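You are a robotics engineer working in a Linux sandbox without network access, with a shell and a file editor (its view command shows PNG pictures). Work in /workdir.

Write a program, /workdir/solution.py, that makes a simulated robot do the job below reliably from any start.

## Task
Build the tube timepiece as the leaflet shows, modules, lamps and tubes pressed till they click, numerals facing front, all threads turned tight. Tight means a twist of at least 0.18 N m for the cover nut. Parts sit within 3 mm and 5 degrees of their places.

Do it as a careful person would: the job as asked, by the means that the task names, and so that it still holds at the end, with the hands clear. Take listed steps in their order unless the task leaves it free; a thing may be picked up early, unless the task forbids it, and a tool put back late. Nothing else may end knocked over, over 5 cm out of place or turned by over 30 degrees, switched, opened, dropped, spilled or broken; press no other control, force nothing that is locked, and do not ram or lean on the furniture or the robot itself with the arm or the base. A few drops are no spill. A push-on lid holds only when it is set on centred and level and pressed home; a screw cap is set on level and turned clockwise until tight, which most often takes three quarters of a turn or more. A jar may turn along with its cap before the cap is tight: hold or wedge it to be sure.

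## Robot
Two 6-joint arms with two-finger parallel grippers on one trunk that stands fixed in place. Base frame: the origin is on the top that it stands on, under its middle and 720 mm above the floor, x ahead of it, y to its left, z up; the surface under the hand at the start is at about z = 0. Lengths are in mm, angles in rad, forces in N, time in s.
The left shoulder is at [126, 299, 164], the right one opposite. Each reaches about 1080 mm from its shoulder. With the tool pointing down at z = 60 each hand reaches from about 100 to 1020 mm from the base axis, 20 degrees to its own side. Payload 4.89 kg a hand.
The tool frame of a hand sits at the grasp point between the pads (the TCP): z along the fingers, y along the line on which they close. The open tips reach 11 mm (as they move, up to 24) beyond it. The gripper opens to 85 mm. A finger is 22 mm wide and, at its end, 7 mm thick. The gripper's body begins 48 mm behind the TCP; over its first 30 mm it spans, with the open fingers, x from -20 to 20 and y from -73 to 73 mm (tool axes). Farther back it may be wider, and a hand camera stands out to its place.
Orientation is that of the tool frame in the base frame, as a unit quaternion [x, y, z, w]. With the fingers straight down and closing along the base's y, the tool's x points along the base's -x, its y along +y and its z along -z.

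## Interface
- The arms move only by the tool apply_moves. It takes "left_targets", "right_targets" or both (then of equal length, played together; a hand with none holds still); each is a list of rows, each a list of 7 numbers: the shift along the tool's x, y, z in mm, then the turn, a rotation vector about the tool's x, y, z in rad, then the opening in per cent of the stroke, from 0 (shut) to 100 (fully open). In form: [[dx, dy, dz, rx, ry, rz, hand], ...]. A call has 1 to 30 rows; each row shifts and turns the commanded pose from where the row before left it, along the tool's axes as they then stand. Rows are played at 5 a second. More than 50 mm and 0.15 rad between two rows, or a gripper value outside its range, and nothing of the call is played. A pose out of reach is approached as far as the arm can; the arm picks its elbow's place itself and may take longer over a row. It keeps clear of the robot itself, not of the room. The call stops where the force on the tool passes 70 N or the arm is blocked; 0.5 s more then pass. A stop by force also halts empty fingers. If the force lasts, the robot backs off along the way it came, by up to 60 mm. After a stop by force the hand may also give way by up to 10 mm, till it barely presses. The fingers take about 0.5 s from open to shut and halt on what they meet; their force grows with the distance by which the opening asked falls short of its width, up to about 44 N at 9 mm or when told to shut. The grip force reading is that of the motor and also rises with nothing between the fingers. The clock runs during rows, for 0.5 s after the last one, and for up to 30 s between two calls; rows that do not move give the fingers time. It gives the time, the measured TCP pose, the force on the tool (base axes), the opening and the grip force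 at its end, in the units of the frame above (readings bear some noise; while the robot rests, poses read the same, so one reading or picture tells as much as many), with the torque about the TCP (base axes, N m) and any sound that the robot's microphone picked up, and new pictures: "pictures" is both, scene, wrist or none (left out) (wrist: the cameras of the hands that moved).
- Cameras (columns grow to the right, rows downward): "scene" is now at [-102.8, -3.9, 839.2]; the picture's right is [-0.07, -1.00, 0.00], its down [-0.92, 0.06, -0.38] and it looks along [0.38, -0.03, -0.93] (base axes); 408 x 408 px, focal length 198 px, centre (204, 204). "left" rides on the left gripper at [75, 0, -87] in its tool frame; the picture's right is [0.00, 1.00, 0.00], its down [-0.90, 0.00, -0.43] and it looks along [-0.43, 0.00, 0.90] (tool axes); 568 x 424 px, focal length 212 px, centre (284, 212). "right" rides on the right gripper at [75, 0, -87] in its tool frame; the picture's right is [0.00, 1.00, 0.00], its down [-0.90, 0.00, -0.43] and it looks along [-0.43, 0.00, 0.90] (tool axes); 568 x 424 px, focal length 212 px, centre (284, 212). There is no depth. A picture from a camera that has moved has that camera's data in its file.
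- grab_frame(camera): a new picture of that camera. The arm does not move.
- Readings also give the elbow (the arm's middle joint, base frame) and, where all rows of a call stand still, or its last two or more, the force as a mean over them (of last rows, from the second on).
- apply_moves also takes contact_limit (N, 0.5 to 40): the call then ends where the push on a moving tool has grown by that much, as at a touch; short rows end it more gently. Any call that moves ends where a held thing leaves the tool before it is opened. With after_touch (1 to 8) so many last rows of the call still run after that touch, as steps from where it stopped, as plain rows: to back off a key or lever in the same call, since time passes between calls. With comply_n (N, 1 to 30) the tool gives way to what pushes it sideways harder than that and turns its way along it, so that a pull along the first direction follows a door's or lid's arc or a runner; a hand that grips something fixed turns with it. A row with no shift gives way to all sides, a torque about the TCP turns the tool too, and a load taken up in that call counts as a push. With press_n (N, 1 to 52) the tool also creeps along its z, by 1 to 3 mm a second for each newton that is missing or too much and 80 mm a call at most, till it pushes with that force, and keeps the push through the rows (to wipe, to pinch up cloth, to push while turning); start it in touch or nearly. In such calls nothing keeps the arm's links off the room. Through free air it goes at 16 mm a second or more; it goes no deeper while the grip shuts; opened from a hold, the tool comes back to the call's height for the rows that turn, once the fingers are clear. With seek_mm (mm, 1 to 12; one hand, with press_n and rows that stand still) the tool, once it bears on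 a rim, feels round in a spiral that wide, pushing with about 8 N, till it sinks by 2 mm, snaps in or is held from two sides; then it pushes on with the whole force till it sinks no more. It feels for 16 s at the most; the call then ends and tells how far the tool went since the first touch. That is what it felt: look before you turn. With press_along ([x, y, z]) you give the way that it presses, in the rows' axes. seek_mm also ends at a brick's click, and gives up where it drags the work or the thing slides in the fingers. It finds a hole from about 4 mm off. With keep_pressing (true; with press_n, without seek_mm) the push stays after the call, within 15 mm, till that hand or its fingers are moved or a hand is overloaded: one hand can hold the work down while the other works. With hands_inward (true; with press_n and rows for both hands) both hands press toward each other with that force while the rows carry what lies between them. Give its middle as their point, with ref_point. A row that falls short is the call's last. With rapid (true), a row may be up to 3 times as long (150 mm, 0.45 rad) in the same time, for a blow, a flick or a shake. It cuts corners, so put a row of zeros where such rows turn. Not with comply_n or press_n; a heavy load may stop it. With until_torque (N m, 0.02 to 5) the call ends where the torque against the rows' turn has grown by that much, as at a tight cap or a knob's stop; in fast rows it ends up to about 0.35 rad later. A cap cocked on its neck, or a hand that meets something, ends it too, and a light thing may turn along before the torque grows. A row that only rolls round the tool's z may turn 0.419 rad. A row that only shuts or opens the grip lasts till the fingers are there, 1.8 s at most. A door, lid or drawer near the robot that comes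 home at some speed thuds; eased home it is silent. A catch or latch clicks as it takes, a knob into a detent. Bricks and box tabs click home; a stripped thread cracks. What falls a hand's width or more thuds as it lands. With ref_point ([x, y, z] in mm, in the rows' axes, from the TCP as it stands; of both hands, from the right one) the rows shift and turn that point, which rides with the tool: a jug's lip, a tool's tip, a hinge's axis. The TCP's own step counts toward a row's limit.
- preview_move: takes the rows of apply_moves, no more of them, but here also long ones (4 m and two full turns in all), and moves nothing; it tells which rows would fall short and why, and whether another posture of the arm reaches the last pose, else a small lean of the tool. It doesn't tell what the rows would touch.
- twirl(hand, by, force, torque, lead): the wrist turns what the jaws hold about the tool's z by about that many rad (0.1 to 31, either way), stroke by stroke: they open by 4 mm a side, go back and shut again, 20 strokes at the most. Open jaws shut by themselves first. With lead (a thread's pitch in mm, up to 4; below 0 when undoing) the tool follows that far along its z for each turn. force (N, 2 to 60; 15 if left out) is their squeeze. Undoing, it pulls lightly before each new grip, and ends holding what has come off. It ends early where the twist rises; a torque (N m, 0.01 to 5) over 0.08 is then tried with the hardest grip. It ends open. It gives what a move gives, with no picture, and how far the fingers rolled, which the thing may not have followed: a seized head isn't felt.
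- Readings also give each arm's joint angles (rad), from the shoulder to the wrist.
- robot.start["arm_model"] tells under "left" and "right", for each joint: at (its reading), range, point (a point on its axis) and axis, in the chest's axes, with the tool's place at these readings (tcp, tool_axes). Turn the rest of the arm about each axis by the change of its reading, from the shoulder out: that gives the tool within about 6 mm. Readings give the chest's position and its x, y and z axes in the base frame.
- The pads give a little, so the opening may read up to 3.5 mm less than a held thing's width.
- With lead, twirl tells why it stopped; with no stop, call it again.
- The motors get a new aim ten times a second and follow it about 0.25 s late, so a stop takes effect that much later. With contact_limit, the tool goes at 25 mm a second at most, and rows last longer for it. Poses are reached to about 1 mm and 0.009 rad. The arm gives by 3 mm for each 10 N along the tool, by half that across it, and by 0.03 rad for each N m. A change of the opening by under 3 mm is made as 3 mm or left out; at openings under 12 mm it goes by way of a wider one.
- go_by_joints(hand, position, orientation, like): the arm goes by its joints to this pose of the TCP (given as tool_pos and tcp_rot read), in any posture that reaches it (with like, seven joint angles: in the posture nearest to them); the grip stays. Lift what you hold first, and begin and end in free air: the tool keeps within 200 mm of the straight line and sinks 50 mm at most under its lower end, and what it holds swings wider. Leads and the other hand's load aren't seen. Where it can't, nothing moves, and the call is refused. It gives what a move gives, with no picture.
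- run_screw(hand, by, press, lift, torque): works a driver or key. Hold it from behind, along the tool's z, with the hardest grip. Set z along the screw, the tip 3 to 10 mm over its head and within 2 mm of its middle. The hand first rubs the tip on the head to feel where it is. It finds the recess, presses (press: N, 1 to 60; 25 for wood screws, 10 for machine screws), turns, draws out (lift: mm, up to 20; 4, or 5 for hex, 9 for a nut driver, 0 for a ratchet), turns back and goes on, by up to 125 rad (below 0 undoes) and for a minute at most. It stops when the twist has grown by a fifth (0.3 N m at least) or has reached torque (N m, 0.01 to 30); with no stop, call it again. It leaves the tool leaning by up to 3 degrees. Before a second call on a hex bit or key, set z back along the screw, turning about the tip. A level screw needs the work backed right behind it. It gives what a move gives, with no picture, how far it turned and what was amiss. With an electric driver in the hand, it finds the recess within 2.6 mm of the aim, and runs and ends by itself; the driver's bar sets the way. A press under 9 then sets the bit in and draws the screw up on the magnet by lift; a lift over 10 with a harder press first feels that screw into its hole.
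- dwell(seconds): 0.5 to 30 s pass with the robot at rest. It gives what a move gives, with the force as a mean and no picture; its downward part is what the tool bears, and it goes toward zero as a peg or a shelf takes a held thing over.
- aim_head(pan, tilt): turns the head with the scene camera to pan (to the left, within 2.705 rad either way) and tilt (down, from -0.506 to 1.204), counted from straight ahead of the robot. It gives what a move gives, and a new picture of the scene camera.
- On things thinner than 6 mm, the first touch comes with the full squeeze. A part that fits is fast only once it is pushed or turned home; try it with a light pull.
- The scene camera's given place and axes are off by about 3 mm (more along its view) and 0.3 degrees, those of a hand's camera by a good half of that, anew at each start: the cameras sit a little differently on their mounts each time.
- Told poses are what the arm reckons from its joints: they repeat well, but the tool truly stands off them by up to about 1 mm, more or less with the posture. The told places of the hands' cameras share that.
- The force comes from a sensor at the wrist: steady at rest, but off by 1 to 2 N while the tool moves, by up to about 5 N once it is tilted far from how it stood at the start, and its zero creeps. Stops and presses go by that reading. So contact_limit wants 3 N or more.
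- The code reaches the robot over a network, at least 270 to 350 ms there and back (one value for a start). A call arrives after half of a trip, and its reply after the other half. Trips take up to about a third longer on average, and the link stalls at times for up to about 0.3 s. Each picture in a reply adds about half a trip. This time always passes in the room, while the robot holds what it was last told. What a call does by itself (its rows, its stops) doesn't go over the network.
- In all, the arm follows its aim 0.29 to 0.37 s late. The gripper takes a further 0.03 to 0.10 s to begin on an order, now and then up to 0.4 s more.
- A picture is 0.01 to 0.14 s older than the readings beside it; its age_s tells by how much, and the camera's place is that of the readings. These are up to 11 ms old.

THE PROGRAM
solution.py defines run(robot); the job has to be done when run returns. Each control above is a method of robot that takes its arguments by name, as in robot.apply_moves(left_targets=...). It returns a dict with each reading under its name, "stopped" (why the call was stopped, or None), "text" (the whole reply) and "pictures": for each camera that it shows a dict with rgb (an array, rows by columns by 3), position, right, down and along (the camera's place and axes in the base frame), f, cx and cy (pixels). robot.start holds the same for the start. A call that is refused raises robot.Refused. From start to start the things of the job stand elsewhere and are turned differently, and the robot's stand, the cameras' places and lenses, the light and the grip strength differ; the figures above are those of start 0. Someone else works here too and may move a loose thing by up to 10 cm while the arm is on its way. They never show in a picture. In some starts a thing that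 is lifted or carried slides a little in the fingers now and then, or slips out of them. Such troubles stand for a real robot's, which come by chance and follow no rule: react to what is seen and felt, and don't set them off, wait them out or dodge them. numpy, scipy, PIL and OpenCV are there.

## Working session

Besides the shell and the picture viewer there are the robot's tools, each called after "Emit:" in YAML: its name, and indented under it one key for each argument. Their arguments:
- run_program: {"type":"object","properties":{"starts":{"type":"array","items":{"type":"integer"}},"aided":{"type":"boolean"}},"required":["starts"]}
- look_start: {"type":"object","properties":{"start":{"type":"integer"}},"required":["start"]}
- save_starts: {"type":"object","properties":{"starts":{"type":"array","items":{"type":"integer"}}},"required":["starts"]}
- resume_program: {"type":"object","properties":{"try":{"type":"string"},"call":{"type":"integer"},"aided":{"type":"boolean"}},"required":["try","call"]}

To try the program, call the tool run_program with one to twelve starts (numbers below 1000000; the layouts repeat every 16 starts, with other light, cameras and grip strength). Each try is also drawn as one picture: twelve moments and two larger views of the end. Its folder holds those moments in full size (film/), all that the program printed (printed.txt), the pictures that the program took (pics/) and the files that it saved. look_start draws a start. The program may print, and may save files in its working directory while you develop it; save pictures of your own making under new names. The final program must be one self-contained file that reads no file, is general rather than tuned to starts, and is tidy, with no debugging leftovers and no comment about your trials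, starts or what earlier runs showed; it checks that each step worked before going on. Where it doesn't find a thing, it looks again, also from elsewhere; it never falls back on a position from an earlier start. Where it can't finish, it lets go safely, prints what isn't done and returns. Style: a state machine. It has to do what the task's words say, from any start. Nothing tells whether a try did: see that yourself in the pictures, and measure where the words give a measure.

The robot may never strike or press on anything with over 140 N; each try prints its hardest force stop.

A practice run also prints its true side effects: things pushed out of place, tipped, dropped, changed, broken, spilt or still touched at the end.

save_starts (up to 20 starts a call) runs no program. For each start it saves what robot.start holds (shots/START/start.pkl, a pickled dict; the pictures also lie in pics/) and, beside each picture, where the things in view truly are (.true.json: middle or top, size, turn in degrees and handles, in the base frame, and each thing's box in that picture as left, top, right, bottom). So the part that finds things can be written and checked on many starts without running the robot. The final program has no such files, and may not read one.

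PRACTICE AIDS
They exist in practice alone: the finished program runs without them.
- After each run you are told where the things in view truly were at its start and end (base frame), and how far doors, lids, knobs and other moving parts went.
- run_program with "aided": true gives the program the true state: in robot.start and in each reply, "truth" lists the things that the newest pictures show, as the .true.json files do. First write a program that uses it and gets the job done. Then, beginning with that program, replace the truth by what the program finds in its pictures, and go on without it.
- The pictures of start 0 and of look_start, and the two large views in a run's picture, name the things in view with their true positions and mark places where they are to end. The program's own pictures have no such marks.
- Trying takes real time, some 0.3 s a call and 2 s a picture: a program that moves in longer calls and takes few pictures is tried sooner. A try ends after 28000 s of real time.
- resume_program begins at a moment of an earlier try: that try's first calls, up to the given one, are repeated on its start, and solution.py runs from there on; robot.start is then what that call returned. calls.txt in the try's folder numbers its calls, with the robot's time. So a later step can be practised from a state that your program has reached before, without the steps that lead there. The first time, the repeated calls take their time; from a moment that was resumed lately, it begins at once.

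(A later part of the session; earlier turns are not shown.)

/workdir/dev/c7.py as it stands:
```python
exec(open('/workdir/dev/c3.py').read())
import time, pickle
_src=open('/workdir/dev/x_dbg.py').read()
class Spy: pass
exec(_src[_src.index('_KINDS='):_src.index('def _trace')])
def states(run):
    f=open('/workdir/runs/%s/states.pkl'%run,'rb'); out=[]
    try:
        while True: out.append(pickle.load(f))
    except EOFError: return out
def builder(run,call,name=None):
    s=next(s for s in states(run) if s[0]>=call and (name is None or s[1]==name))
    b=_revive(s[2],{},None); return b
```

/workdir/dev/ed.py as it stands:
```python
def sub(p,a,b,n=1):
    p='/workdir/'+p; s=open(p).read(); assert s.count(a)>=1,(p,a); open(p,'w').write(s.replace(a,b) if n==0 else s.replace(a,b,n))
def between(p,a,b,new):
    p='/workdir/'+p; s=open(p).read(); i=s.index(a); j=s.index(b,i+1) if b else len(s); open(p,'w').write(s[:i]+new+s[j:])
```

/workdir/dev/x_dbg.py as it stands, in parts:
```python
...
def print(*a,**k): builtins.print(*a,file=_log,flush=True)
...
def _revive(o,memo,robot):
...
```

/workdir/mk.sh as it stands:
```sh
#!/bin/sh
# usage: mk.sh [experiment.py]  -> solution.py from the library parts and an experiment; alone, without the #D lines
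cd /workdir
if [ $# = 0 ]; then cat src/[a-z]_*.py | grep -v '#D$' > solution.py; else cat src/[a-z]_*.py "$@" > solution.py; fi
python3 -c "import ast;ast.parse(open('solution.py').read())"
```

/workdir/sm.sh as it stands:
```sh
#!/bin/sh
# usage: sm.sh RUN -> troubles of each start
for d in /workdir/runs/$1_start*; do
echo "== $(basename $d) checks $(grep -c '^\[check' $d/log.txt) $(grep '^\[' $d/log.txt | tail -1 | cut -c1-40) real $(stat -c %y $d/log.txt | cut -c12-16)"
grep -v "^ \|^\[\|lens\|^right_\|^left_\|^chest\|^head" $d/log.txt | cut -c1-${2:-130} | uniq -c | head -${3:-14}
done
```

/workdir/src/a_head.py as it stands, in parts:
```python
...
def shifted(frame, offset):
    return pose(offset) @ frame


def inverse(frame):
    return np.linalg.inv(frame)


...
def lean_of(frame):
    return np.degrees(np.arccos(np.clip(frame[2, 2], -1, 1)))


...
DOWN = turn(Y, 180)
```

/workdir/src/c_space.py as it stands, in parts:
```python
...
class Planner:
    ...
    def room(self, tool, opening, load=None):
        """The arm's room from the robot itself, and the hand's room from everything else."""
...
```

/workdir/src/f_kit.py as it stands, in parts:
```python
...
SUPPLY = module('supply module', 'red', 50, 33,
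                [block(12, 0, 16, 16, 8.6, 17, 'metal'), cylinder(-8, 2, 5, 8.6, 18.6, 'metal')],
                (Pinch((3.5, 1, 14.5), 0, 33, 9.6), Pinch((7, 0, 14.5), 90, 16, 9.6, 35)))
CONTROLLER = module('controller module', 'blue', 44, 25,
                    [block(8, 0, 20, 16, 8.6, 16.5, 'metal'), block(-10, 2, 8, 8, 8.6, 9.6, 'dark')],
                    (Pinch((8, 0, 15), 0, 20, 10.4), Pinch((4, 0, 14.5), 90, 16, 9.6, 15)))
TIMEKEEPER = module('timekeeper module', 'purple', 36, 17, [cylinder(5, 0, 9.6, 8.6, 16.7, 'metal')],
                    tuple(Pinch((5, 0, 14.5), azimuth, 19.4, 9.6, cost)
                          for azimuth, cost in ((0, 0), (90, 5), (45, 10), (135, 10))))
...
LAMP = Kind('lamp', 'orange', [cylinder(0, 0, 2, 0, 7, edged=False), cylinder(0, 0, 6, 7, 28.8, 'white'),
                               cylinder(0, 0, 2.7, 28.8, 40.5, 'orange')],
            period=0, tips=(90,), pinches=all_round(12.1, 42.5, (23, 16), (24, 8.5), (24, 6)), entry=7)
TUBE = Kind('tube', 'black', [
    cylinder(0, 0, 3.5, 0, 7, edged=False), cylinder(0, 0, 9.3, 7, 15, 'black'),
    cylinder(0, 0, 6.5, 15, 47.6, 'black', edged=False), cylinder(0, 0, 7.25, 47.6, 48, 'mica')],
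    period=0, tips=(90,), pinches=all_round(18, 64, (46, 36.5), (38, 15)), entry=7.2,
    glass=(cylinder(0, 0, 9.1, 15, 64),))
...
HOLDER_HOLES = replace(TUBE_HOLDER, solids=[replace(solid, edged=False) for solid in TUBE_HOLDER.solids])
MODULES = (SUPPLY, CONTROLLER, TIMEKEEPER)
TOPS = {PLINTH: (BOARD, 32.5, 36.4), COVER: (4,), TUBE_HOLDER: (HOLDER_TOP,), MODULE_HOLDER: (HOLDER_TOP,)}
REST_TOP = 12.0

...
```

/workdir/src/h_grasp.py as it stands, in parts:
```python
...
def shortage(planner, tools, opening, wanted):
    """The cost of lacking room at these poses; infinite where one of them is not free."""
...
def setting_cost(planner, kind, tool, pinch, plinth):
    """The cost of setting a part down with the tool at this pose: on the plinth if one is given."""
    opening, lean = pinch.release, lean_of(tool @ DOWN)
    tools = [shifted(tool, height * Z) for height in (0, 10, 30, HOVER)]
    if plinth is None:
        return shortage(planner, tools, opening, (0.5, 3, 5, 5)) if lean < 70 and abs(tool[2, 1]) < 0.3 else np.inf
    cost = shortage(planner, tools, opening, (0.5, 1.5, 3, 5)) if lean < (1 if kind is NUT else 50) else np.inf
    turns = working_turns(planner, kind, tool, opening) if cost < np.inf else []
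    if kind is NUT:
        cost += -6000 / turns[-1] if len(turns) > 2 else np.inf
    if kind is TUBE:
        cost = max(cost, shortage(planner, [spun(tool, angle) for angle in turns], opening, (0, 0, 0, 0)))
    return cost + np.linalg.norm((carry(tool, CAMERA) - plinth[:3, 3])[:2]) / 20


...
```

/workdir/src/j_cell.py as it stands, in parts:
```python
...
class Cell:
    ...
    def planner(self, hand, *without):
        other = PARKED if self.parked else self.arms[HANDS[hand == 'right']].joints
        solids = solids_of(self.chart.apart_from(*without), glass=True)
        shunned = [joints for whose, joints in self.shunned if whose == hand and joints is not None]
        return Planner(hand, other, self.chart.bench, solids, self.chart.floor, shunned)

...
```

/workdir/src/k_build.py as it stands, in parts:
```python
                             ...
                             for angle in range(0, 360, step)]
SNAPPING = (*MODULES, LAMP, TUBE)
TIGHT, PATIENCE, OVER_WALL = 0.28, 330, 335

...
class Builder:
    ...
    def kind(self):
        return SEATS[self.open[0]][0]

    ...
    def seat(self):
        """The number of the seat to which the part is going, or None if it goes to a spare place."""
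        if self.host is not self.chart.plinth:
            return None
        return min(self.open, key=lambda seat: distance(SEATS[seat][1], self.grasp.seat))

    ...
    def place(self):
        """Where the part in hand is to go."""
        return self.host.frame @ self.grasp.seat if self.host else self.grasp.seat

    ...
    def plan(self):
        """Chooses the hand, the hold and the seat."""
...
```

```bash
cd /workdir && python3 - <<'E'
exec(open('/workdir/dev/ed.py').read())
sub('src/k_build.py',"SNAPPING = (*MODULES, LAMP, TUBE)\n","")
sub('src/f_kit.py',"MODULES = (SUPPLY, CONTROLLER, TIMEKEEPER)\n","MODULES = (SUPPLY, CONTROLLER, TIMEKEEPER)\nSNAPPING = (*MODULES, LAMP, TUBE)\n")
sub('src/h_grasp.py','''    """The cost of setting a part down with the tool at this pose: on the plinth if one is given."""
''','''    """The cost of setting a part down with the tool at this pose: on the plinth if one is given.

    The arm gives as it presses, so for a part that snaps in it should be able to reach deeper than the seat.
    """
''')
sub('src/h_grasp.py','''    if kind is TUBE:
        cost = max(cost, shortage(planner, [spun''','''    if kind in SNAPPING and cost < 80:
        cost = max(cost, min(shortage(planner, [shifted(tool, -15 * Z)], opening, [-99]), 80))
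    if kind is TUBE:
        cost = max(cost, shortage(planner, [spun''')
E
cat > dev/t25.py <<'E'
exec(open('/workdir/dev/c7.py').read())
import builtins; print=builtins.print
for run in sys.argv[1:]:
  for s in [s for s in states(run) if s[1]=='plan']:
    b=_revive(s[2],{},None); t0=time.time()
    if b.thing.kind not in SNAPPING: continue
    n=b.plan(); G=b.grasp; T=b.place@inverse(G.held); P=b.cell.planner(G.hand)
    print(s[0],b.thing.kind.name[:8],n.__name__,G.hand,'cost %.0f lean %.0f'%(G.cost,lean_of(T@DOWN)),[round(float(P.room(shifted(T,-d*Z),0)[0]),1) for d in (0,15)],'%.1fs'%(time.time()-t0))
E
python3 dev/t25.py 063_start138
```

```text
72 supply m fetch right cost 17 lean 6 [41.1, 37.4] 0.0s
107 controll fetch right cost 15 lean 6 [53.1, 49.7] 0.0s
147 timekeep fetch left cost 36 lean 6 [9.4, 5.0] 0.3s
613 lamp fetch left cost 17 lean 0 [8.0, 3.6] 0.4s
652 lamp fetch left cost 30 lean 6 [8.6, 3.8] 0.6s
702 tube fetch left cost 6 lean 0 [24.0, 19.7] 0.1s
737 tube fetch left cost 1 lean 0 [19.6, 15.1] 0.4s
777 tube fetch left cost 13 lean 0 [13.1, 8.1] 0.7s
816 tube fetch left cost 16 lean 0 [10.7, 5.6] 0.5s
856 tube fetch left cost 18 lean 0 [8.3, 3.0] 0.4s
892 tube fetch left cost 20 lean 0 [8.1, 2.7] 0.3s
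```

```bash
cd /workdir && ./mk.sh dev/x_dbg.py; cp -r src bak/c16
```

```text
(no output)
```

Emit:
run_program:
  starts: [141,142,143,144,145,146,147,148,152,154,155,156]

```text
start 141: the program ran to its end; ended at 1592 s after 794 calls; force stops 0; side effects: none; picture: runs/064_start141/film.png
truly, at the start (base frame, mm): clock plinth middle [215.0, 108.0, 26.0], turned 76.0 degrees; clock cover middle [367.0, 43.0, 14.0], turned -87.0 degrees; supply module middle [322.0, -306.0, 17.0], turned -98.0 degrees; controller module middle [332.0, -237.0, 16.0], turned -98.0 degrees; timekeeper module middle [343.0, -160.0, 16.0], turned -98.0 degrees; digit tube middle [334.0, 367.0, 39.0], turned -86.0 degrees; digit tube middle [386.0, 371.0, 39.0], turned -51.0 degrees; digit tube middle [338.0, 317.0, 39.0], turned -106.0 degrees; digit tube middle [389.0, 321.0, 39.0], turned -76.0 degrees; digit tube middle [341.0, 267.0, 39.0], turned -126.0 degrees; digit tube middle [393.0, 271.0, 39.0], turned -71.0 degrees; dot lamp middle [344.0, 218.0, 29.0], turned -86.0 degrees; dot lamp middle [396.0, 221.0, 29.0], turned -86.0 degrees; leaflet middle [550.0, -50.0, 133.0], turned -87.0 degrees; leaflet middle [541.0, 395.0, 133.0], turned 90.0 degrees; clogged cassette middle [725.0, 5.0, 10.0], turned 90.0 degrees
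truly, at the end (base frame, mm): clock plinth middle [214.0, 109.0, 26.0], turned 76.0 degrees; clock cover middle [232.0, 104.0, 42.0], turned 76.0 degrees; supply module middle [173.0, 42.0, 39.0], turned 76.0 degrees; controller module middle [191.0, 115.0, 38.0], turned 76.0 degrees; timekeeper module middle [208.0, 183.0, 38.0], turned 77.0 degrees; cover nut middle [261.0, 221.0, 51.0], turned -77.0 degrees; digit tube middle [254.0, 190.0, 62.0], turned 76.0 degrees; digit tube middle [236.0, 117.0, 62.0], turned 76.0 degrees; digit tube middle [229.0, 92.0, 62.0], turned 76.0 degrees; digit tube middle [247.0, 164.0, 62.0], turned 78.0 degrees; dot lamp middle [241.0, 141.0, 52.0], turned -147.0 degrees

start 142: the program ran to its end; ended at 1603 s after 789 calls; force stops 0; side effects: none; picture: runs/064_start142/film.png
truly, at the start (base frame, mm): clock plinth middle [195.0, 20.0, 26.0], turned -49.0 degrees; cover spacer middle [297.0, -150.0, 6.0], turned 85.0 degrees; cover spacer middle [279.0, -225.0, 6.0], turned -149.0 degrees; clock cover middle [375.0, 70.0, 14.0], turned -85.0 degrees; controller module middle [405.0, -268.0, 16.0], turned -90.0 degrees; timekeeper module middle [385.0, -93.0, 9.0], turned -175.0 degrees; cover nut middle [344.0, -203.0, 8.0], turned -36.0 degrees; cover nut middle [115.0, -148.0, 8.0], turned -62.0 degrees; digit tube middle [336.0, 413.0, 39.0], turned -55.0 degrees; digit tube middle [284.0, 363.0, 39.0], turned -110.0 degrees; digit tube middle [336.0, 363.0, 39.0], turned -80.0 degrees; digit tube middle [284.0, 313.0, 39.0], turned -130.0 degrees; digit tube middle [336.0, 313.0, 39.0], turned -75.0 degrees; dot lamp middle [284.0, 263.0, 29.0], turned -90.0 degrees; dot lamp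 middle [336.0, 263.0, 29.0], turned -90.0 degrees; leaflet middle [558.0, -50.0, 133.0], turned -88.0 degrees
truly, at the end (base frame, mm): clock plinth middle [194.0, 20.0, 26.0], turned -49.0 degrees; cover spacer middle [101.0, 98.0, 34.0], turned -91.0 degrees; clock cover middle [179.0, 7.0, 42.0], turned -49.0 degrees; supply module middle [163.0, 92.0, 39.0], turned -49.0 degrees; controller module middle [212.0, 35.0, 38.0], turned -49.0 degrees; timekeeper module middle [258.0, -17.0, 38.0], turned -48.0 degrees; cover nut middle [258.0, -83.0, 51.0], turned -56.0 degrees; cover nut middle [101.0, 98.0, 51.0], turned -67.0 degrees; digit tube middle [122.0, 74.0, 62.0], turned -48.0 degrees; digit tube middle [139.0, 54.0, 62.0], turned -48.0 degrees; digit tube middle [237.0, -59.0, 62.0], turned -48.0 degrees; digit tube middle [188.0, -3.0, 62.0], turned -47.0 degrees; digit tube middle [171.0, 17.0, 62.0], turned -49.0 degrees; digit tube middle [220.0, -40.0, 62.0], turned -48.0 degrees; dot lamp middle [204.0, -21.0, 52.0], turned 101.0 degrees; dot lamp middle [155.0, 36.0, 52.0], turned -19.0 degrees

start 143: the program ran to its end; ended at 1605 s after 786 calls; force stops 0; side effects: none; picture: runs/064_start143/film.png
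truly, at the start (base frame, mm): clock plinth middle [186.0, -70.0, 26.0], turned -74.0 degrees; clock cover middle [336.0, 17.0, 14.0], turned -80.0 degrees; supply module middle [350.0, -469.0, 10.0], turned -90.0 degrees; controller module middle [331.0, -317.0, 16.0], turned -98.0 degrees; timekeeper module middle [341.0, -240.0, 16.0], turned -98.0 degrees; digit tube middle [237.0, 375.0, 39.0], turned -120.0 degrees; digit tube middle [282.0, 349.0, 39.0], turned -85.0 degrees; digit tube middle [257.0, 306.0, 39.0], turned -110.0 degrees; leaflet middle [508.0, -99.0, 133.0], turned -91.0 degrees; leaflet middle [491.0, 345.0, 133.0], turned 90.0 degrees; hood nut middle [675.0, 114.0, 125.0], turned 90.0 degrees; hood nut middle [675.0, 246.0, 125.0], turned 90.0 degrees; clogged cassette middle [675.0, -45.0, 10.0], turned 90.0 degrees; inlet hood middle [675.0, 180.0, 127.0], turned 90.0 degrees; fleece cassette middle [675.0, 180.0, 100.0], turned 90.0 degrees; whale rib middle [775.0, -244.0, 50.0], turned 90.0 degrees
truly, at the end (base frame, mm): clock plinth middle [185.0, -70.0, 26.0], turned -74.0 degrees; clock cover middle [167.0, -75.0, 42.0], turned -74.0 degrees; supply module middle [188.0, 9.0, 39.0], turned -74.0 degrees; controller module middle [208.0, -63.0, 38.0], turned -74.0 degrees; timekeeper module middle [227.0, -131.0, 38.0], turned -74.0 degrees; cover nut middle [199.0, -191.0, 51.0], turned -134.0 degrees; digit tube middle [184.0, -135.0, 62.0], turned -75.0 degrees; digit tube middle [171.0, -88.0, 62.0], turned -74.0 degrees; digit tube middle [143.0, 10.0, 62.0], turned -74.0 degrees; digit tube middle [164.0, -63.0, 62.0], turned -73.0 degrees; dot lamp middle [177.0, -111.0, 52.0], turned 46.0 degrees; dot lamp middle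 [157.0, -39.0, 52.0], turned -74.0 degrees

start 144: the program ran to its end; ended at 1934 s after 966 calls; force stops 0; side effects: none; picture: runs/064_start144/film.png
truly, at the start (base frame, mm): clock plinth middle [188.0, 87.0, 26.0], turned -124.0 degrees; clock cover middle [374.0, 40.0, 14.0], turned -92.0 degrees; controller module middle [405.0, -255.0, 16.0], turned -92.0 degrees; timekeeper module middle [408.0, -178.0, 16.0], turned -92.0 degrees; digit tube middle [307.0, 423.0, 39.0], turned -91.0 degrees; digit tube middle [359.0, 422.0, 39.0], turned -56.0 degrees; digit tube middle [306.0, 373.0, 39.0], turned -111.0 degrees; digit tube middle [358.0, 372.0, 39.0], turned -81.0 degrees; digit tube middle [305.0, 323.0, 39.0], turned -131.0 degrees; digit tube middle [357.0, 322.0, 39.0], turned -76.0 degrees; dot lamp middle [304.0, 273.0, 29.0], turned -91.0 degrees; dot lamp middle [356.0, 272.0, 29.0], turned -91.0 degrees; leaflet middle [541.0, 395.0, 133.0], turned 90.0 degrees; leaflet middle [539.0, -50.0, 133.0], turned -90.0 degrees; tube holder middle [331.0, 348.0, 7.0], turned -91.0 degrees; inlet hood middle [725.0, 230.0, 127.0], turned 90.0 degrees
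truly, at the end (base frame, mm): clock plinth middle [188.0, 87.0, 26.0], turned -124.0 degrees; clock cover middle [172.0, 97.0, 42.0], turned 56.0 degrees; supply module middle [250.0, 136.0, 39.0], turned -124.0 degrees; controller module middle [208.0, 74.0, 38.0], turned -123.0 degrees; timekeeper module middle [169.0, 16.0, 38.0], turned -123.0 degrees; cover nut middle [106.0, -2.0, 51.0], turned 75.0 degrees; digit tube middle [179.0, 109.0, 62.0], turned -123.0 degrees; digit tube middle [138.0, 46.0, 62.0], turned -124.0 degrees; digit tube middle [165.0, 87.0, 62.0], turned -123.0 degrees; digit tube middle [123.0, 25.0, 62.0], turned -122.0 degrees; dot lamp middle [151.0, 67.0, 52.0], turned 25.0 degrees

start 145: the program ran to its end; ended at 1620 s after 859 calls; force stops 0; side effects: none; picture: runs/064_start145/film.png
truly, at the start (base frame, mm): clock plinth middle [186.0, -1.0, 26.0], turned 123.0 degrees; clock cover middle [402.0, -30.0, 14.0], turned -90.0 degrees; controller module middle [332.0, -283.0, 16.0], turned -88.0 degrees; timekeeper module middle [329.0, -205.0, 16.0], turned -88.0 degrees; digit tube middle [287.0, 326.0, 39.0], turned -70.0 degrees; digit tube middle [336.0, 344.0, 39.0], turned -35.0 degrees; digit tube middle [305.0, 279.0, 39.0], turned -90.0 degrees; digit tube middle [353.0, 297.0, 39.0], turned -60.0 degrees; digit tube middle [322.0, 232.0, 39.0], turned -110.0 degrees; digit tube middle [370.0, 250.0, 39.0], turned -55.0 degrees; dot lamp middle [339.0, 185.0, 29.0], turned -70.0 degrees; dot lamp middle [388.0, 203.0, 29.0], turned -70.0 degrees; leaflet middle [555.0, -100.0, 133.0], turned -88.0 degrees; hood nut middle [725.0, 114.0, 125.0], turned 90.0 degrees; leaflet middle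 [541.0, 345.0, 133.0], turned 90.0 degrees; clogged cassette middle [725.0, -45.0, 10.0], turned 90.0 degrees
truly, at the end (base frame, mm): clock plinth middle [185.0, -1.0, 26.0], turned 122.0 degrees; clock cover middle [201.0, 9.0, 42.0], turned 122.0 degrees; supply module middle [204.0, -77.0, 39.0], turned 122.0 degrees; controller module middle [164.0, -13.0, 38.0], turned 122.0 degrees; timekeeper module middle [127.0, 46.0, 38.0], turned 122.0 degrees; cover nut middle [138.0, 111.0, 51.0], turned -3.0 degrees; digit tube middle [154.0, 84.0, 62.0], turned 122.0 degrees; digit tube middle [194.0, 20.0, 62.0], turned 122.0 degrees; digit tube middle [208.0, -2.0, 62.0], turned 122.0 degrees; digit tube middle [168.0, 62.0, 62.0], turned 122.0 degrees; dot lamp middle [181.0, 41.0, 52.0], turned -70.0 degrees

start 146: the program ran to its end; ended at 1732 s after 842 calls; force stops 0; side effects: none; picture: runs/064_start146/film.png
truly, at the start (base frame, mm): clock plinth middle [166.0, 194.0, 26.0], turned -34.0 degrees; cover spacer middle [275.0, 38.0, 6.0], turned 17.0 degrees; clock cover middle [369.0, 299.0, 14.0], turned -98.0 degrees; supply module middle [371.0, -239.0, 10.0], turned -2.0 degrees; controller module middle [385.0, -62.0, 16.0], turned -96.0 degrees; timekeeper module middle [393.0, 16.0, 16.0], turned -96.0 degrees; cover nut middle [265.0, -6.0, 8.0], turned 139.0 degrees; cover nut middle [338.0, 91.0, 8.0], turned 15.0 degrees; digit tube middle [241.0, 574.0, 39.0], turned -90.0 degrees; digit tube middle [293.0, 574.0, 39.0], turned -55.0 degrees; digit tube middle [241.0, 524.0, 39.0], turned -110.0 degrees; digit tube middle [293.0, 524.0, 39.0], turned -80.0 degrees; digit tube middle [241.0, 474.0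, 39.0], turned -130.0 degrees; digit tube middle [293.0, 474.0, 39.0], turned -75.0 degrees; dot lamp middle [241.0, 424.0, 29.0], turned -90.0 degrees; dot lamp middle [293.0, 424.0, 29.0], turned -90.0 degrees
truly, at the end (base frame, mm): clock plinth middle [165.0, 194.0, 26.0], turned -35.0 degrees; clock cover middle [155.0, 179.0, 42.0], turned -35.0 degrees; supply module middle [117.0, 256.0, 39.0], turned -35.0 degrees; controller module middle [178.0, 214.0, 38.0], turned -34.0 degrees; timekeeper module middle [236.0, 174.0, 38.0], turned -35.0 degrees; cover nut middle [253.0, 110.0, 51.0], turned -91.0 degrees; cover nut middle [55.0, 246.0, 51.0], turned 132.0 degrees; digit tube middle [103.0, 213.0, 62.0], turned -36.0 degrees

start 147: the program ran to its end; ended at 1524 s after 762 calls; force stops 0; side effects: none; picture: runs/064_start147/film.png
truly, at the start (base frame, mm): clock plinth middle [220.0, 118.0, 26.0], turned 112.0 degrees; cover spacer middle [210.0, -385.0, 6.0], turned 172.0 degrees; cover spacer middle [263.0, -60.0, 6.0], turned -37.0 degrees; clock cover middle [384.0, 94.0, 14.0], turned -98.0 degrees; supply module middle [405.0, -288.0, 17.0], turned -90.0 degrees; controller module middle [405.0, -218.0, 16.0], turned -90.0 degrees; timekeeper module middle [405.0, -140.0, 16.0], turned -90.0 degrees; cover nut middle [268.0, -101.0, 8.0], turned -23.0 degrees; cover nut middle [351.0, -192.0, 8.0], turned 67.0 degrees; digit tube middle [294.0, 445.0, 39.0], turned -74.0 degrees; digit tube middle [343.0, 460.0, 39.0], turned -39.0 degrees; digit tube middle [308.0, 397.0, 39.0], turned -94.0 degrees; digit tube middle [358.0, 412.0, 39.0], turned -64.0 degrees; digit tube middle [322.0, 349.0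, 39.0], turned -114.0 degrees; digit tube middle [372.0, 364.0, 39.0], turned -59.0 degrees; dot lamp middle [336.0, 302.0, 29.0], turned -74.0 degrees
truly, at the end (base frame, mm): clock plinth middle [219.0, 118.0, 26.0], turned 112.0 degrees; clock cover middle [237.0, 126.0, 42.0], turned 112.0 degrees; supply module middle [225.0, 40.0, 39.0], turned 112.0 degrees; controller module middle [197.0, 109.0, 38.0], turned 112.0 degrees; timekeeper module middle [170.0, 174.0, 38.0], turned 114.0 degrees; cover nut middle [191.0, 237.0, 51.0], turned 75.0 degrees; digit tube middle [213.0, 183.0, 62.0], turned 111.0 degrees; digit tube middle [232.0, 138.0, 62.0], turned 113.0 degrees; digit tube middle [203.0, 207.0, 62.0], turned 113.0 degrees

start 148: the program ran to its end; ended at 1663 s after 800 calls; force stops 0; side effects: none; picture: runs/064_start148/film.png
truly, at the start (base frame, mm): clock plinth middle [184.0, 4.0, 26.0], turned 60.0 degrees; clock cover middle [386.0, 38.0, 14.0], turned -96.0 degrees; supply module middle [404.0, -346.0, 17.0], turned -90.0 degrees; controller module middle [404.0, -276.0, 16.0], turned -90.0 degrees; timekeeper module middle [404.0, -198.0, 16.0], turned -90.0 degrees; digit tube middle [358.0, 358.0, 39.0], turned -77.0 degrees; leaflet middle [554.0, -49.0, 133.0], turned -94.0 degrees; leaflet middle [541.0, 395.0, 133.0], turned 90.0 degrees; hood nut middle [725.0, 164.0, 125.0], turned 90.0 degrees; clogged cassette middle [725.0, 5.0, 10.0], turned 90.0 degrees; hood nut middle [725.0, 296.0, 125.0], turned 90.0 degrees; yellow scrap tray middle [725.0, 470.0, 13.0], turned 90.0 degrees; cover rest middle [386.0, 38.0, 6.0], turned -96.0 degrees; inlet hood middle [725.0, 230.0,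 127.0], turned 90.0 degrees; fleece cassette middle [725.0, 230.0, 100.0], turned 90.0 degrees; new cassette middle [725.0, 230.0, 80.0], turned 90.0 degrees
truly, at the end (base frame, mm): clock plinth middle [183.0, 5.0, 26.0], turned 60.0 degrees; clock cover middle [199.0, -4.0, 42.0], turned 60.0 degrees; supply module middle [125.0, -48.0, 39.0], turned 60.0 degrees; controller module middle [162.0, 17.0, 38.0], turned 60.0 degrees; timekeeper module middle [198.0, 78.0, 38.0], turned 61.0 degrees; cover nut middle [260.0, 99.0, 51.0], turned -52.0 degrees; digit tube middle [206.0, 7.0, 62.0], turned 60.0 degrees; digit tube middle [231.0, 49.0, 62.0], turned 60.0 degrees; digit tube middle [244.0, 72.0, 62.0], turned 61.0 degrees; digit tube middle [193.0, -16.0, 62.0], turned 61.0 degrees; dot lamp middle [218.0, 28.0, 52.0], turned 112.0 degrees

start 152: the program ran to its end; ended at 1781 s after 870 calls; force stops 0; side effects: none; picture: runs/064_start152/film.png
truly, at the start (base frame, mm): clock plinth middle [142.0, 33.0, 26.0], turned 102.0 degrees; clock cover middle [332.0, 13.0, 14.0], turned -87.0 degrees; controller module middle [348.0, -360.0, 16.0], turned -86.0 degrees; timekeeper module middle [320.0, -234.0, 8.0], turned -134.0 degrees; cover nut middle [271.0, -322.0, 8.0], turned 87.0 degrees; cover nut middle [148.0, -372.0, 8.0], turned 102.0 degrees; digit tube middle [279.0, 373.0, 39.0], turned -85.0 degrees; digit tube middle [331.0, 378.0, 39.0], turned -50.0 degrees; digit tube middle [284.0, 323.0, 39.0], turned -105.0 degrees; digit tube middle [335.0, 328.0, 39.0], turned -75.0 degrees; digit tube middle [288.0, 273.0, 39.0], turned -125.0 degrees; digit tube middle [340.0, 278.0, 39.0], turned -70.0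 degrees; dot lamp middle [293.0, 224.0, 29.0], turned -85.0 degrees; dot lamp middle [344.0, 228.0, 29.0], turned -85.0 degrees; leaflet middle [489.0, -100.0, 133.0], turned -90.0 degrees; leaflet middle [491.0, 345.0, 133.0], turned 90.0 degrees
truly, at the end (base frame, mm): clock plinth middle [141.0, 32.0, 26.0], turned 102.0 degrees; clock cover middle [160.0, 36.0, 42.0], turned 102.0 degrees; supply module middle [133.0, -46.0, 39.0], turned 101.0 degrees; controller module middle [117.0, 28.0, 38.0], turned 102.0 degrees; timekeeper module middle [103.0, 96.0, 38.0], turned 102.0 degrees; cover nut middle [135.0, 154.0, 51.0], turned 63.0 degrees; digit tube middle [141.0, 122.0, 62.0], turned 103.0 degrees; digit tube middle [157.0, 49.0, 62.0], turned 102.0 degrees; digit tube middle [162.0, 24.0, 62.0], turned 104.0 degrees; digit tube middle [147.0, 97.0, 62.0], turned 103.0 degrees; dot lamp middle [152.0, 73.0, 52.0], turned -97.0 degrees

start 154: the program ran to its end; ended at 1742 s after 824 calls; force stops 0; side effects: none; picture: runs/064_start154/film.png
truly, at the start (base frame, mm): clock plinth middle [174.0, 244.0, 26.0], turned 7.0 degrees; cover spacer middle [246.0, 517.0, 6.0], turned 153.0 degrees; clock cover middle [331.0, 553.0, 14.0], turned -83.0 degrees; supply module middle [355.0, 112.0, 17.0], turned -90.0 degrees; controller module middle [355.0, 182.0, 16.0], turned -90.0 degrees; timekeeper module middle [355.0, 260.0, 16.0], turned -90.0 degrees; digit tube middle [201.0, 836.0, 39.0], turned -115.0 degrees; digit tube middle [248.0, 814.0, 39.0], turned -80.0 degrees; digit tube middle [179.0, 791.0, 39.0], turned -135.0 degrees; digit tube middle [226.0, 769.0, 39.0], turned -105.0 degrees; digit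 tube middle [158.0, 746.0, 39.0], turned -155.0 degrees; digit tube middle [205.0, 724.0, 39.0], turned -100.0 degrees; dot lamp middle [184.0, 679.0, 29.0], turned -115.0 degrees; leaflet middle [491.0, 845.0, 133.0], turned 90.0 degrees; leaflet middle [491.0, -40.0, 133.0], turned 90.0 degrees; tube holder middle [192.0, 757.0, 7.0], turned -115.0 degrees
truly, at the end (base frame, mm): clock plinth middle [174.0, 244.0, 26.0], turned 7.0 degrees; clock cover middle [175.0, 226.0, 42.0], turned -173.0 degrees; supply module middle [96.0, 259.0, 39.0], turned 7.0 degrees; controller module middle [171.0, 268.0, 38.0], turned 8.0 degrees; timekeeper module middle [240.0, 277.0, 38.0], turned 8.0 degrees; cover nut middle [57.0, 210.0, 51.0], turned -6.0 degrees; digit tube middle [189.0, 227.0, 62.0], turned 7.0 degrees; digit tube middle [114.0, 218.0, 62.0], turned 8.0 degrees; digit tube middle [237.0, 233.0, 62.0], turned 9.0 degrees; digit tube middle [89.0, 214.0, 62.0], turned 8.0 degrees; digit tube middle [163.0, 224.0, 62.0], turned 9.0 degrees; dot lamp middle [213.0, 230.0, 52.0], turned 123.0 degrees; dot lamp middle [139.0, 221.0, 52.0], turned 92.0 degrees

start 155: the program ran to its end; ended at 1658 s after 817 calls; force stops 0; side effects: none; picture: runs/064_start155/film.png
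truly, at the start (base frame, mm): clock plinth middle [191.0, 155.0, 26.0], turned 77.0 degrees; cover spacer middle [339.0, -219.0, 6.0], turned 66.0 degrees; clock cover middle [352.0, -6.0, 14.0], turned -112.0 degrees; supply module middle [407.0, -372.0, 17.0], turned -89.0 degrees; controller module middle [407.0, -302.0, 16.0], turned -89.0 degrees; timekeeper module middle [406.0, -224.0, 16.0], turned -89.0 degrees; digit tube middle [310.0, 405.0, 39.0], turned -84.0 degrees; digit tube middle [361.0, 410.0, 39.0], turned -49.0 degrees; digit tube middle [315.0, 355.0, 39.0], turned -104.0 degrees; digit tube middle [367.0, 361.0, 39.0], turned -74.0 degrees; digit tube middle [321.0, 305.0, 39.0], turned -124.0 degrees; digit tube middle [373.0, 311.0, 39.0], turned -69.0 degrees; dot lamp middle [327.0, 256.0, 29.0], turned -84.0 degrees; dot lamp middle [326.0, 161.0, 6.0], turned -133.0 degrees; leaflet middle [539.0, -50.0, 133.0], turned -90.0 degrees; cover rest middle [352.0, -6.0, 6.0], turned -112.0 degrees
truly, at the end (base frame, mm): clock plinth middle [191.0, 155.0, 26.0], turned 77.0 degrees; clock cover middle [210.0, 151.0, 42.0], turned 77.0 degrees; supply module middle [151.0, 88.0, 39.0], turned 77.0 degrees; controller module middle [168.0, 161.0, 38.0], turned 78.0 degrees; timekeeper module middle [183.0, 229.0, 38.0], turned 77.0 degrees; cover nut middle [236.0, 268.0, 51.0], turned -2.0 degrees; digit tube middle [229.0, 237.0, 62.0], turned 78.0 degrees; digit tube middle [212.0, 164.0, 62.0], turned 79.0 degrees; digit tube middle [207.0, 138.0, 62.0], turned 78.0 degrees; digit tube middle [223.0, 212.0, 62.0], turned 79.0 degrees; dot lamp middle [218.0, 188.0, 52.0], turned -144.0 degrees

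start 156: the program ran to its end; ended at 1508 s after 758 calls; force stops 0; side effects: none; picture: runs/064_start156/film.png
truly, at the start (base frame, mm): clock plinth middle [147.0, 9.0, 26.0], turned -85.0 degrees; cover spacer middle [236.0, 187.0, 6.0], turned -174.0 degrees; clock cover middle [369.0, 82.0, 14.0], turned -80.0 degrees; supply module middle [384.0, -365.0, 17.0], turned -88.0 degrees; controller module middle [381.0, -295.0, 16.0], turned -88.0 degrees; timekeeper module middle [398.0, -89.0, 9.0], turned 1.0 degrees; cover nut middle [290.0, -349.0, 8.0], turned 164.0 degrees; cover nut middle [220.0, -393.0, 8.0], turned 145.0 degrees; digit tube middle [266.0, 397.0, 39.0], turned -66.0 degrees; digit tube middle [313.0, 418.0, 39.0], turned -31.0 degrees; digit tube middle [286.0, 351.0, 39.0], turned -86.0 degrees; digit tube middle [334.0, 373.0, 39.0], turned -56.0 degrees; digit tube middle [307.0, 306.0, 39.0], turned -106.0 degrees; digit tube middle [354.0, 327.0, 39.0], turned -51.0 degrees; dot lamp middle [327.0, 260.0, 29.0], turned -66.0 degrees; dot lamp middle [375.0, 282.0, 29.0], turned -66.0 degrees
truly, at the end (base frame, mm): clock plinth middle [143.0, 11.0, 26.0], turned -87.0 degrees; clock cover middle [125.0, 10.0, 42.0], turned 93.0 degrees; supply module middle [163.0, 88.0, 39.0], turned -87.0 degrees; controller module middle [167.0, 13.0, 38.0], turned -88.0 degrees; timekeeper module middle [171.0, -57.0, 38.0], turned -87.0 degrees; cover nut middle [130.0, -109.0, 51.0], turned 122.0 degrees; cover nut middle [118.0, 130.0, 51.0], turned 69.0 degrees; digit tube middle [129.0, -77.0, 62.0], turned -87.0 degrees; digit tube middle [120.0, 98.0, 62.0], turned -86.0 degrees; digit tube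 middle [125.0, -2.0, 62.0], turned -86.0 degrees; dot lamp middle [122.0, 48.0, 52.0], turned -19.0 degrees; dot lamp middle [126.0, -27.0, 52.0], turned 72.0 degrees
```

```bash
cd /workdir; ./sm.sh 064 110 12
```

```text
== 064_start141 checks 16 [stand_up] t 1591.8 call 794 cpu 0.1  real 11:01
== 064_start142 checks 16 [stand_up] t 1603.0 call 789 cpu 0.7  real 11:03
      1 fetch: the spacer is not as it was
== 064_start143 checks 16 [stand_up] t 1604.9 call 786 cpu 0.2  real 11:02
== 064_start144 checks 16 [stand_up] t 1934.2 call 966 cpu 1.0  real 11:06
      1 press_board: the supply module does not click
      1 fetch: the supply module is not as it was
      1 take: the left arm stopped short: stopped in row 2 (left hand): the held thing left the tool; the commanded po
== 064_start145 checks 16 [stand_up] t 1619.6 call 859 cpu 0.8  real 11:03
      1 bring: the left arm stopped short: stopped in row 12 (left hand): the held thing left the tool; the commanded 
== 064_start146 checks 16 [stand_up] t 1732.0 call 842 cpu 1.5  real 11:04
      1 bring: the left arm stopped short: stopped in row 12 (left hand): the held thing left the tool; the commanded 
== 064_start147 checks 16 [stand_up] t 1523.8 call 762 cpu 0.1  real 11:01
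      1 the tube is no longer where it was
== 064_start148 checks 16 [stand_up] t 1662.4 call 800 cpu 0.9  real 11:03
== 064_start152 checks 16 [stand_up] t 1780.4 call 870 cpu 0.3  real 11:05
      1 bring: the right arm stopped short: stopped in row 6 (right hand): the held thing left the tool; the commanded
== 064_start154 checks 16 [stand_up] t 1741.7 call 824 cpu 0.1  real 11:04
== 064_start155 checks 16 [stand_up] t 1658.0 call 817 cpu 0.1  real 11:04
== 064_start156 checks 16 [stand_up] t 1507.6 call 758 cpu 0.4  real 10:59
```

```bash
cd /workdir && n=$(grep -n "supply module does not click" runs/064_start144/log.txt | cut -d: -f1); sed -n "$((n-42)),$((n+48))p" runs/064_start144/log.txt | cut -c1-170
```

```text
      lamp [358. 426.  35.] 0.12(z6 t90 y89)
      spacer [ 289. -326.    6.] 0.68(z7 t90 y75) 0.78(z-0 t0 y0)
      spacer [ 312. -279.    6.] 0.67(z7 t90 y90) 0.79(z-0 t0 y0)
[survey] t 136.8 call 63 cpu 24.9 plinth [188.  86.   0.] y-124 t0 m0.65; tube hol [331. 348.   0.] y-91 t0 m0.77; tube [307. 423.   7.] y-91 t0 m0.00; tube [359. 422.   
   shot 12 right t 159.8 [ 284. -471.   86.] yaw 15 lean 0
   shot 13 right t 166.2 [ 256. -495.   72.] yaw 90 lean 13
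      supply module [ 257. -486.    8.] 0.86(z0 t0 y91) 0.29(z14 t113 y102) 0.27(z14 t113 y-88) 0.47(z19 t180 y0) 0.49(z7 t0 y91) 0.56(z2 t35 y92)
      again 0.86
      level 0.86 free 0.86 lean 1
[locate] t 166.2 call 71 cpu 2.3 supply module [ 256.51 -477.69    0.  ] y91 t0 m0.86
[plan] t 166.2 call 71 cpu 0.1 right seat 0 cost 48 lean 12/12 open 46
   shot 14 right t 183.6 [ 258. -474.   90.] yaw -179 lean 12
      hover 0.889308116284957 [-0.66  0.48  0.  ] 0.3436190492808867
      weight 0.4
[take] t 193.6 call 83 cpu 0.0 
   shot 15 right t 213.4 [247. 133. 119.] yaw -34 lean 12
      load 0.87 0.94 [ 0.11 -0.53  0.14] [ 2.1 -0.1  1.3] gap 32.9
      host 0.89 [-0.03 -0.23  0.47] 0.0 
   shot 16 right t 219.3 [247. 132.  76.] yaw -32 lean 11
      load 0.65 0.65 [ 0.11  0.06 -0.  ] [-0.  -0.  -0.1] gap 32.9
      host 0.84 [ 0.46  0.04 -0.1 ] 0.0 
      miss 0.43 [188.39  86.13   0.37] -123.86
   shot 17 right t 223.5 [247. 132.  76.] yaw -32 lean 12
      load 0.72 0.70 [-0.14  0.07 -0.  ] [ 0.  -0.  -0.3] gap 32.9
      host 0.90 [-0.07  0.12 -0.1 ] -0.1 
      miss 0.64 [188.32  86.24   0.26] -123.94
   shot 18 right t 227.7 [247. 132.  76.] yaw -33 lean 12
      load 0.70 0.69 [-0.05  0.07  0.  ] [ 0.  -0.  -0.2] gap 32.9
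      host 0.78 [ 0.07 -0.02 -0.04] -0.1 
      miss 0.56 [188.38  86.23   0.22] -124.01
      peck 0 touch 6.6 height 4.5 [-1.8 -5.1 15.6] [] [-0.04  0.59]
      press 18 height 4.1 [ 0.4 -3.7 17.4] []
      press 25 height 3.8 [-2.8 -3.  24. ] []
      press 32 height 3.4 [-1.3 -4.6 30.9] []
      press 39 height 3.0 [-2.2 -5.7 39.9] []
      press 46 height 2.7 [-3.3 -4.7 46. ] []
      board 10 height 2.6 [-1.2  0.5 10.5] []
      board 20 height 2.6 [-0.6 -4.6 20.9] []
      board 30 height 1.8 [-4.8 -8.7 31.4] []
      board 40 height 1.5 [-2.1 -7.9 40.8] []
      board 50 height 1.2 [-3.6 -5.9 51.2] []
[press_board] t 260.9 call 115 cpu 0.0 
press_board: the supply module does not click
[recover] t 260.9 call 115 cpu 0.0 
      lag [-0.6  0.3 -4.7] 0.22202759393708651 2
      off [-0.6  0.3 -4.8] 0.31058694642770895
   shot 19 right t 275.5 [188.  86. 146.] yaw -45 lean 0
      host 0.88 [-0.3  -0.05 -0.1 ] 0.1 afresh
[back_out] t 275.5 call 126 cpu 1.2 
[plan] t 275.5 call 126 cpu 0.0 right seat 0 cost 4 lean 0/0 open 46
   shot 20 right t 281.5 [249. 132. 119.] yaw -34 lean 0
      hover 0.22022889961859118 [-3.8   2.24  0.  ] 0.14416688634351874
fetch: the supply module is not as it was
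[recover] t 286.4 call 133 cpu 0.0 
   shot 21 right t 291.0 [188.  86. 146.] yaw -30 lean 0
      host 0.87 [-0.13  0.28  0.02] 0.1 afresh
[review] t 291.0 call 137 cpu 1.2 
   shot 22 right t 300.3 [ 279. -439.  123.] yaw -120 lean 5
   shot 23 right t 307.2 [ 295. -501.  123.] yaw 150 lean 5
   shot 24 right t 322.0 [ 285. -494.  123.] yaw 15 lean 5
   shot 25 right t 338.1 [ 154. -570.   94.] yaw 105 lean 29
   shot 26 right t 347.1 [ 328. -295.  139.] yaw -90 lean 0
   shot 27 right t 353.0 [ 130. -232.  164.] yaw -90 lean 5
   shot 28 right t 358.9 [ 326. -115.  139.] yaw -75 lean 0
   shot 29 right t 364.6 [118. -79. 123.] yaw -75 lean 5
   shot 30 right t 370.4 [326.  65. 139.] yaw -75 lean 0
      supply module [290. 124.   8.] 0.72(z19 t180 y0) 0.70(z0 t0 y-128) 0.67(z7 t0 y-128) 0.40(z14 t113 y-136) 0.39(z14 t113 y44) 0.50(z2 t35 y45)
[search] t 370.4 call 175 cpu 5.5 
   shot 31 right t 376.4 [288. 124.  74.] yaw -60 lean 1
   shot 32 right t 385.1 [290. 118.  74.] yaw 105 lean 1
      supply module [292. 123.   8.] 0.81(z19 t180 y180) 0.35(z14 t113 y-131) 0.32(z14 t113 y47) 0.54(z0 t0 y-128) 0.49(z2 t35 y-133) 0.53(z7 t0 y-127)
      again 0.56
      level 0.81 free 0.87 lean 178
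[locate] t 385.1 call 183 cpu 2.7 supply module [289.51 121.77  18.23] y-165 t178 m0.87
[plan] t 385.1 call 183 cpu 0.0 right seat 0 cost 4 lean 178/0 open 46
[plan_detour] t 385.1 call 183 cpu 2.0 right seat None cost 475 lean 48/18 open 63
   shot 33 right t 398.2 [294. 115.  79.] yaw -38 lean 48
      hover 0.7398492203765459 [-0.24 -0.01  0.  ] 0.18643548994471318
      weight 0.4
[take] t 408.6 call 194 cpu 0.0 
[set_down] t 419.9 call 199 cpu 0.0 
   shot 34 right t 428.7 [266. -24.  75.] yaw -105 lean 1
   shot 35 right t 435.8 [262. -27.  75.] yaw 0 lean 1
      supply module [264. -27.   8.] 0.87(z14 t113 y-179) 0.83(z14 t113 y1)
      again 0.85
      level 0.87 free 0.88 lean 114
[locate] t 435.8 call 210 cpu 2.2 supply module [264.57 -17.93  13.9 ] y-180 t114 m0.88
[plan] t 435.8 call 210 cpu 0.0 right seat None cost 475 lean 115/18 open 63
[plan_detour] t 435.8 call 210 cpu 2.1 left seat None cost 274 lean 62/17 open 63
   shot 36 left t 470.2 [265. -35.  75.] yaw -89 lean 62
      hover 0.8745422325776678 [0.79 1.07 0.  ] 0.03992451250331286
```

```bash
cd /workdir && n=$(grep -n "tube is no longer" runs/064_start147/log.txt | cut -d: -f1); sed -n "$((n-5)),$((n+12))p" runs/064_start147/log.txt | cut -c1-200; echo; grep -n "host" runs/064_start156/log.txt | awk '{gsub(/[][]/," "); if ($4*$4+$5*$5>4) print}' | head
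```

```text
[check] t 1157.1 call 574 cpu 0.0 
[locate] t 1157.1 call 574 cpu 0.0 tube [308.25 395.27   7.  ] y-74 t0 m0.00
      lag [ 3.  -1.5 -0.6] 0.3467131737515357 45
      off [ 2.9 -1.5 -0.3] 0.3467131737515357
   shot 77 right t 1184.2 [272. 375. 105.] yaw 30 lean 15
the tube is no longer where it was
      mark 0.88 at 265
[read_tube] t 1184.2 call 584 cpu 1.6 tube [306.52 396.57   7.  ] y-95 t0 m0.00
[plan] t 1184.2 call 584 cpu 0.2 right seat 10 cost 5 lean 0/0 open 31
   shot 78 right t 1193.3 [307. 397. 123.] yaw 175 lean 0
      hover 0.8671999278074528 [1.21 0.61 0.  ] 0.0
      weight 0.6
[take] t 1202.2 call 595 cpu 0.0 
   shot 79 right t 1211.3 [269.  43. 146.] yaw 22 lean 1
      load 0.71 0.52 [0.01 0.01 0.02] [-0. -0. -0.] gap 18.1
      host 0.70 [ 0.83  0.07 -0.38] -0.5 
   shot 80 right t 1216.7 [269.  43. 103.] yaw 22 lean 0
      load 0.51 0.57 [-0.05 -0.01 -0.01] [ 0.  0. -0.] gap 18.1

3:      host 0.76   4.11 -8.66  0.96  -1.1 afresh
5:      host 0.76   2.24  5.4  -0.06  -0.2 afresh
7:      host 0.79  -2.58  1.34  0.72  -0.0 afresh
9:      host 0.84  -3.02 -2.6  -0.66  0.2 afresh
223:      host 0.67  -3.47  0.7   0.39  -1.6 afresh
```

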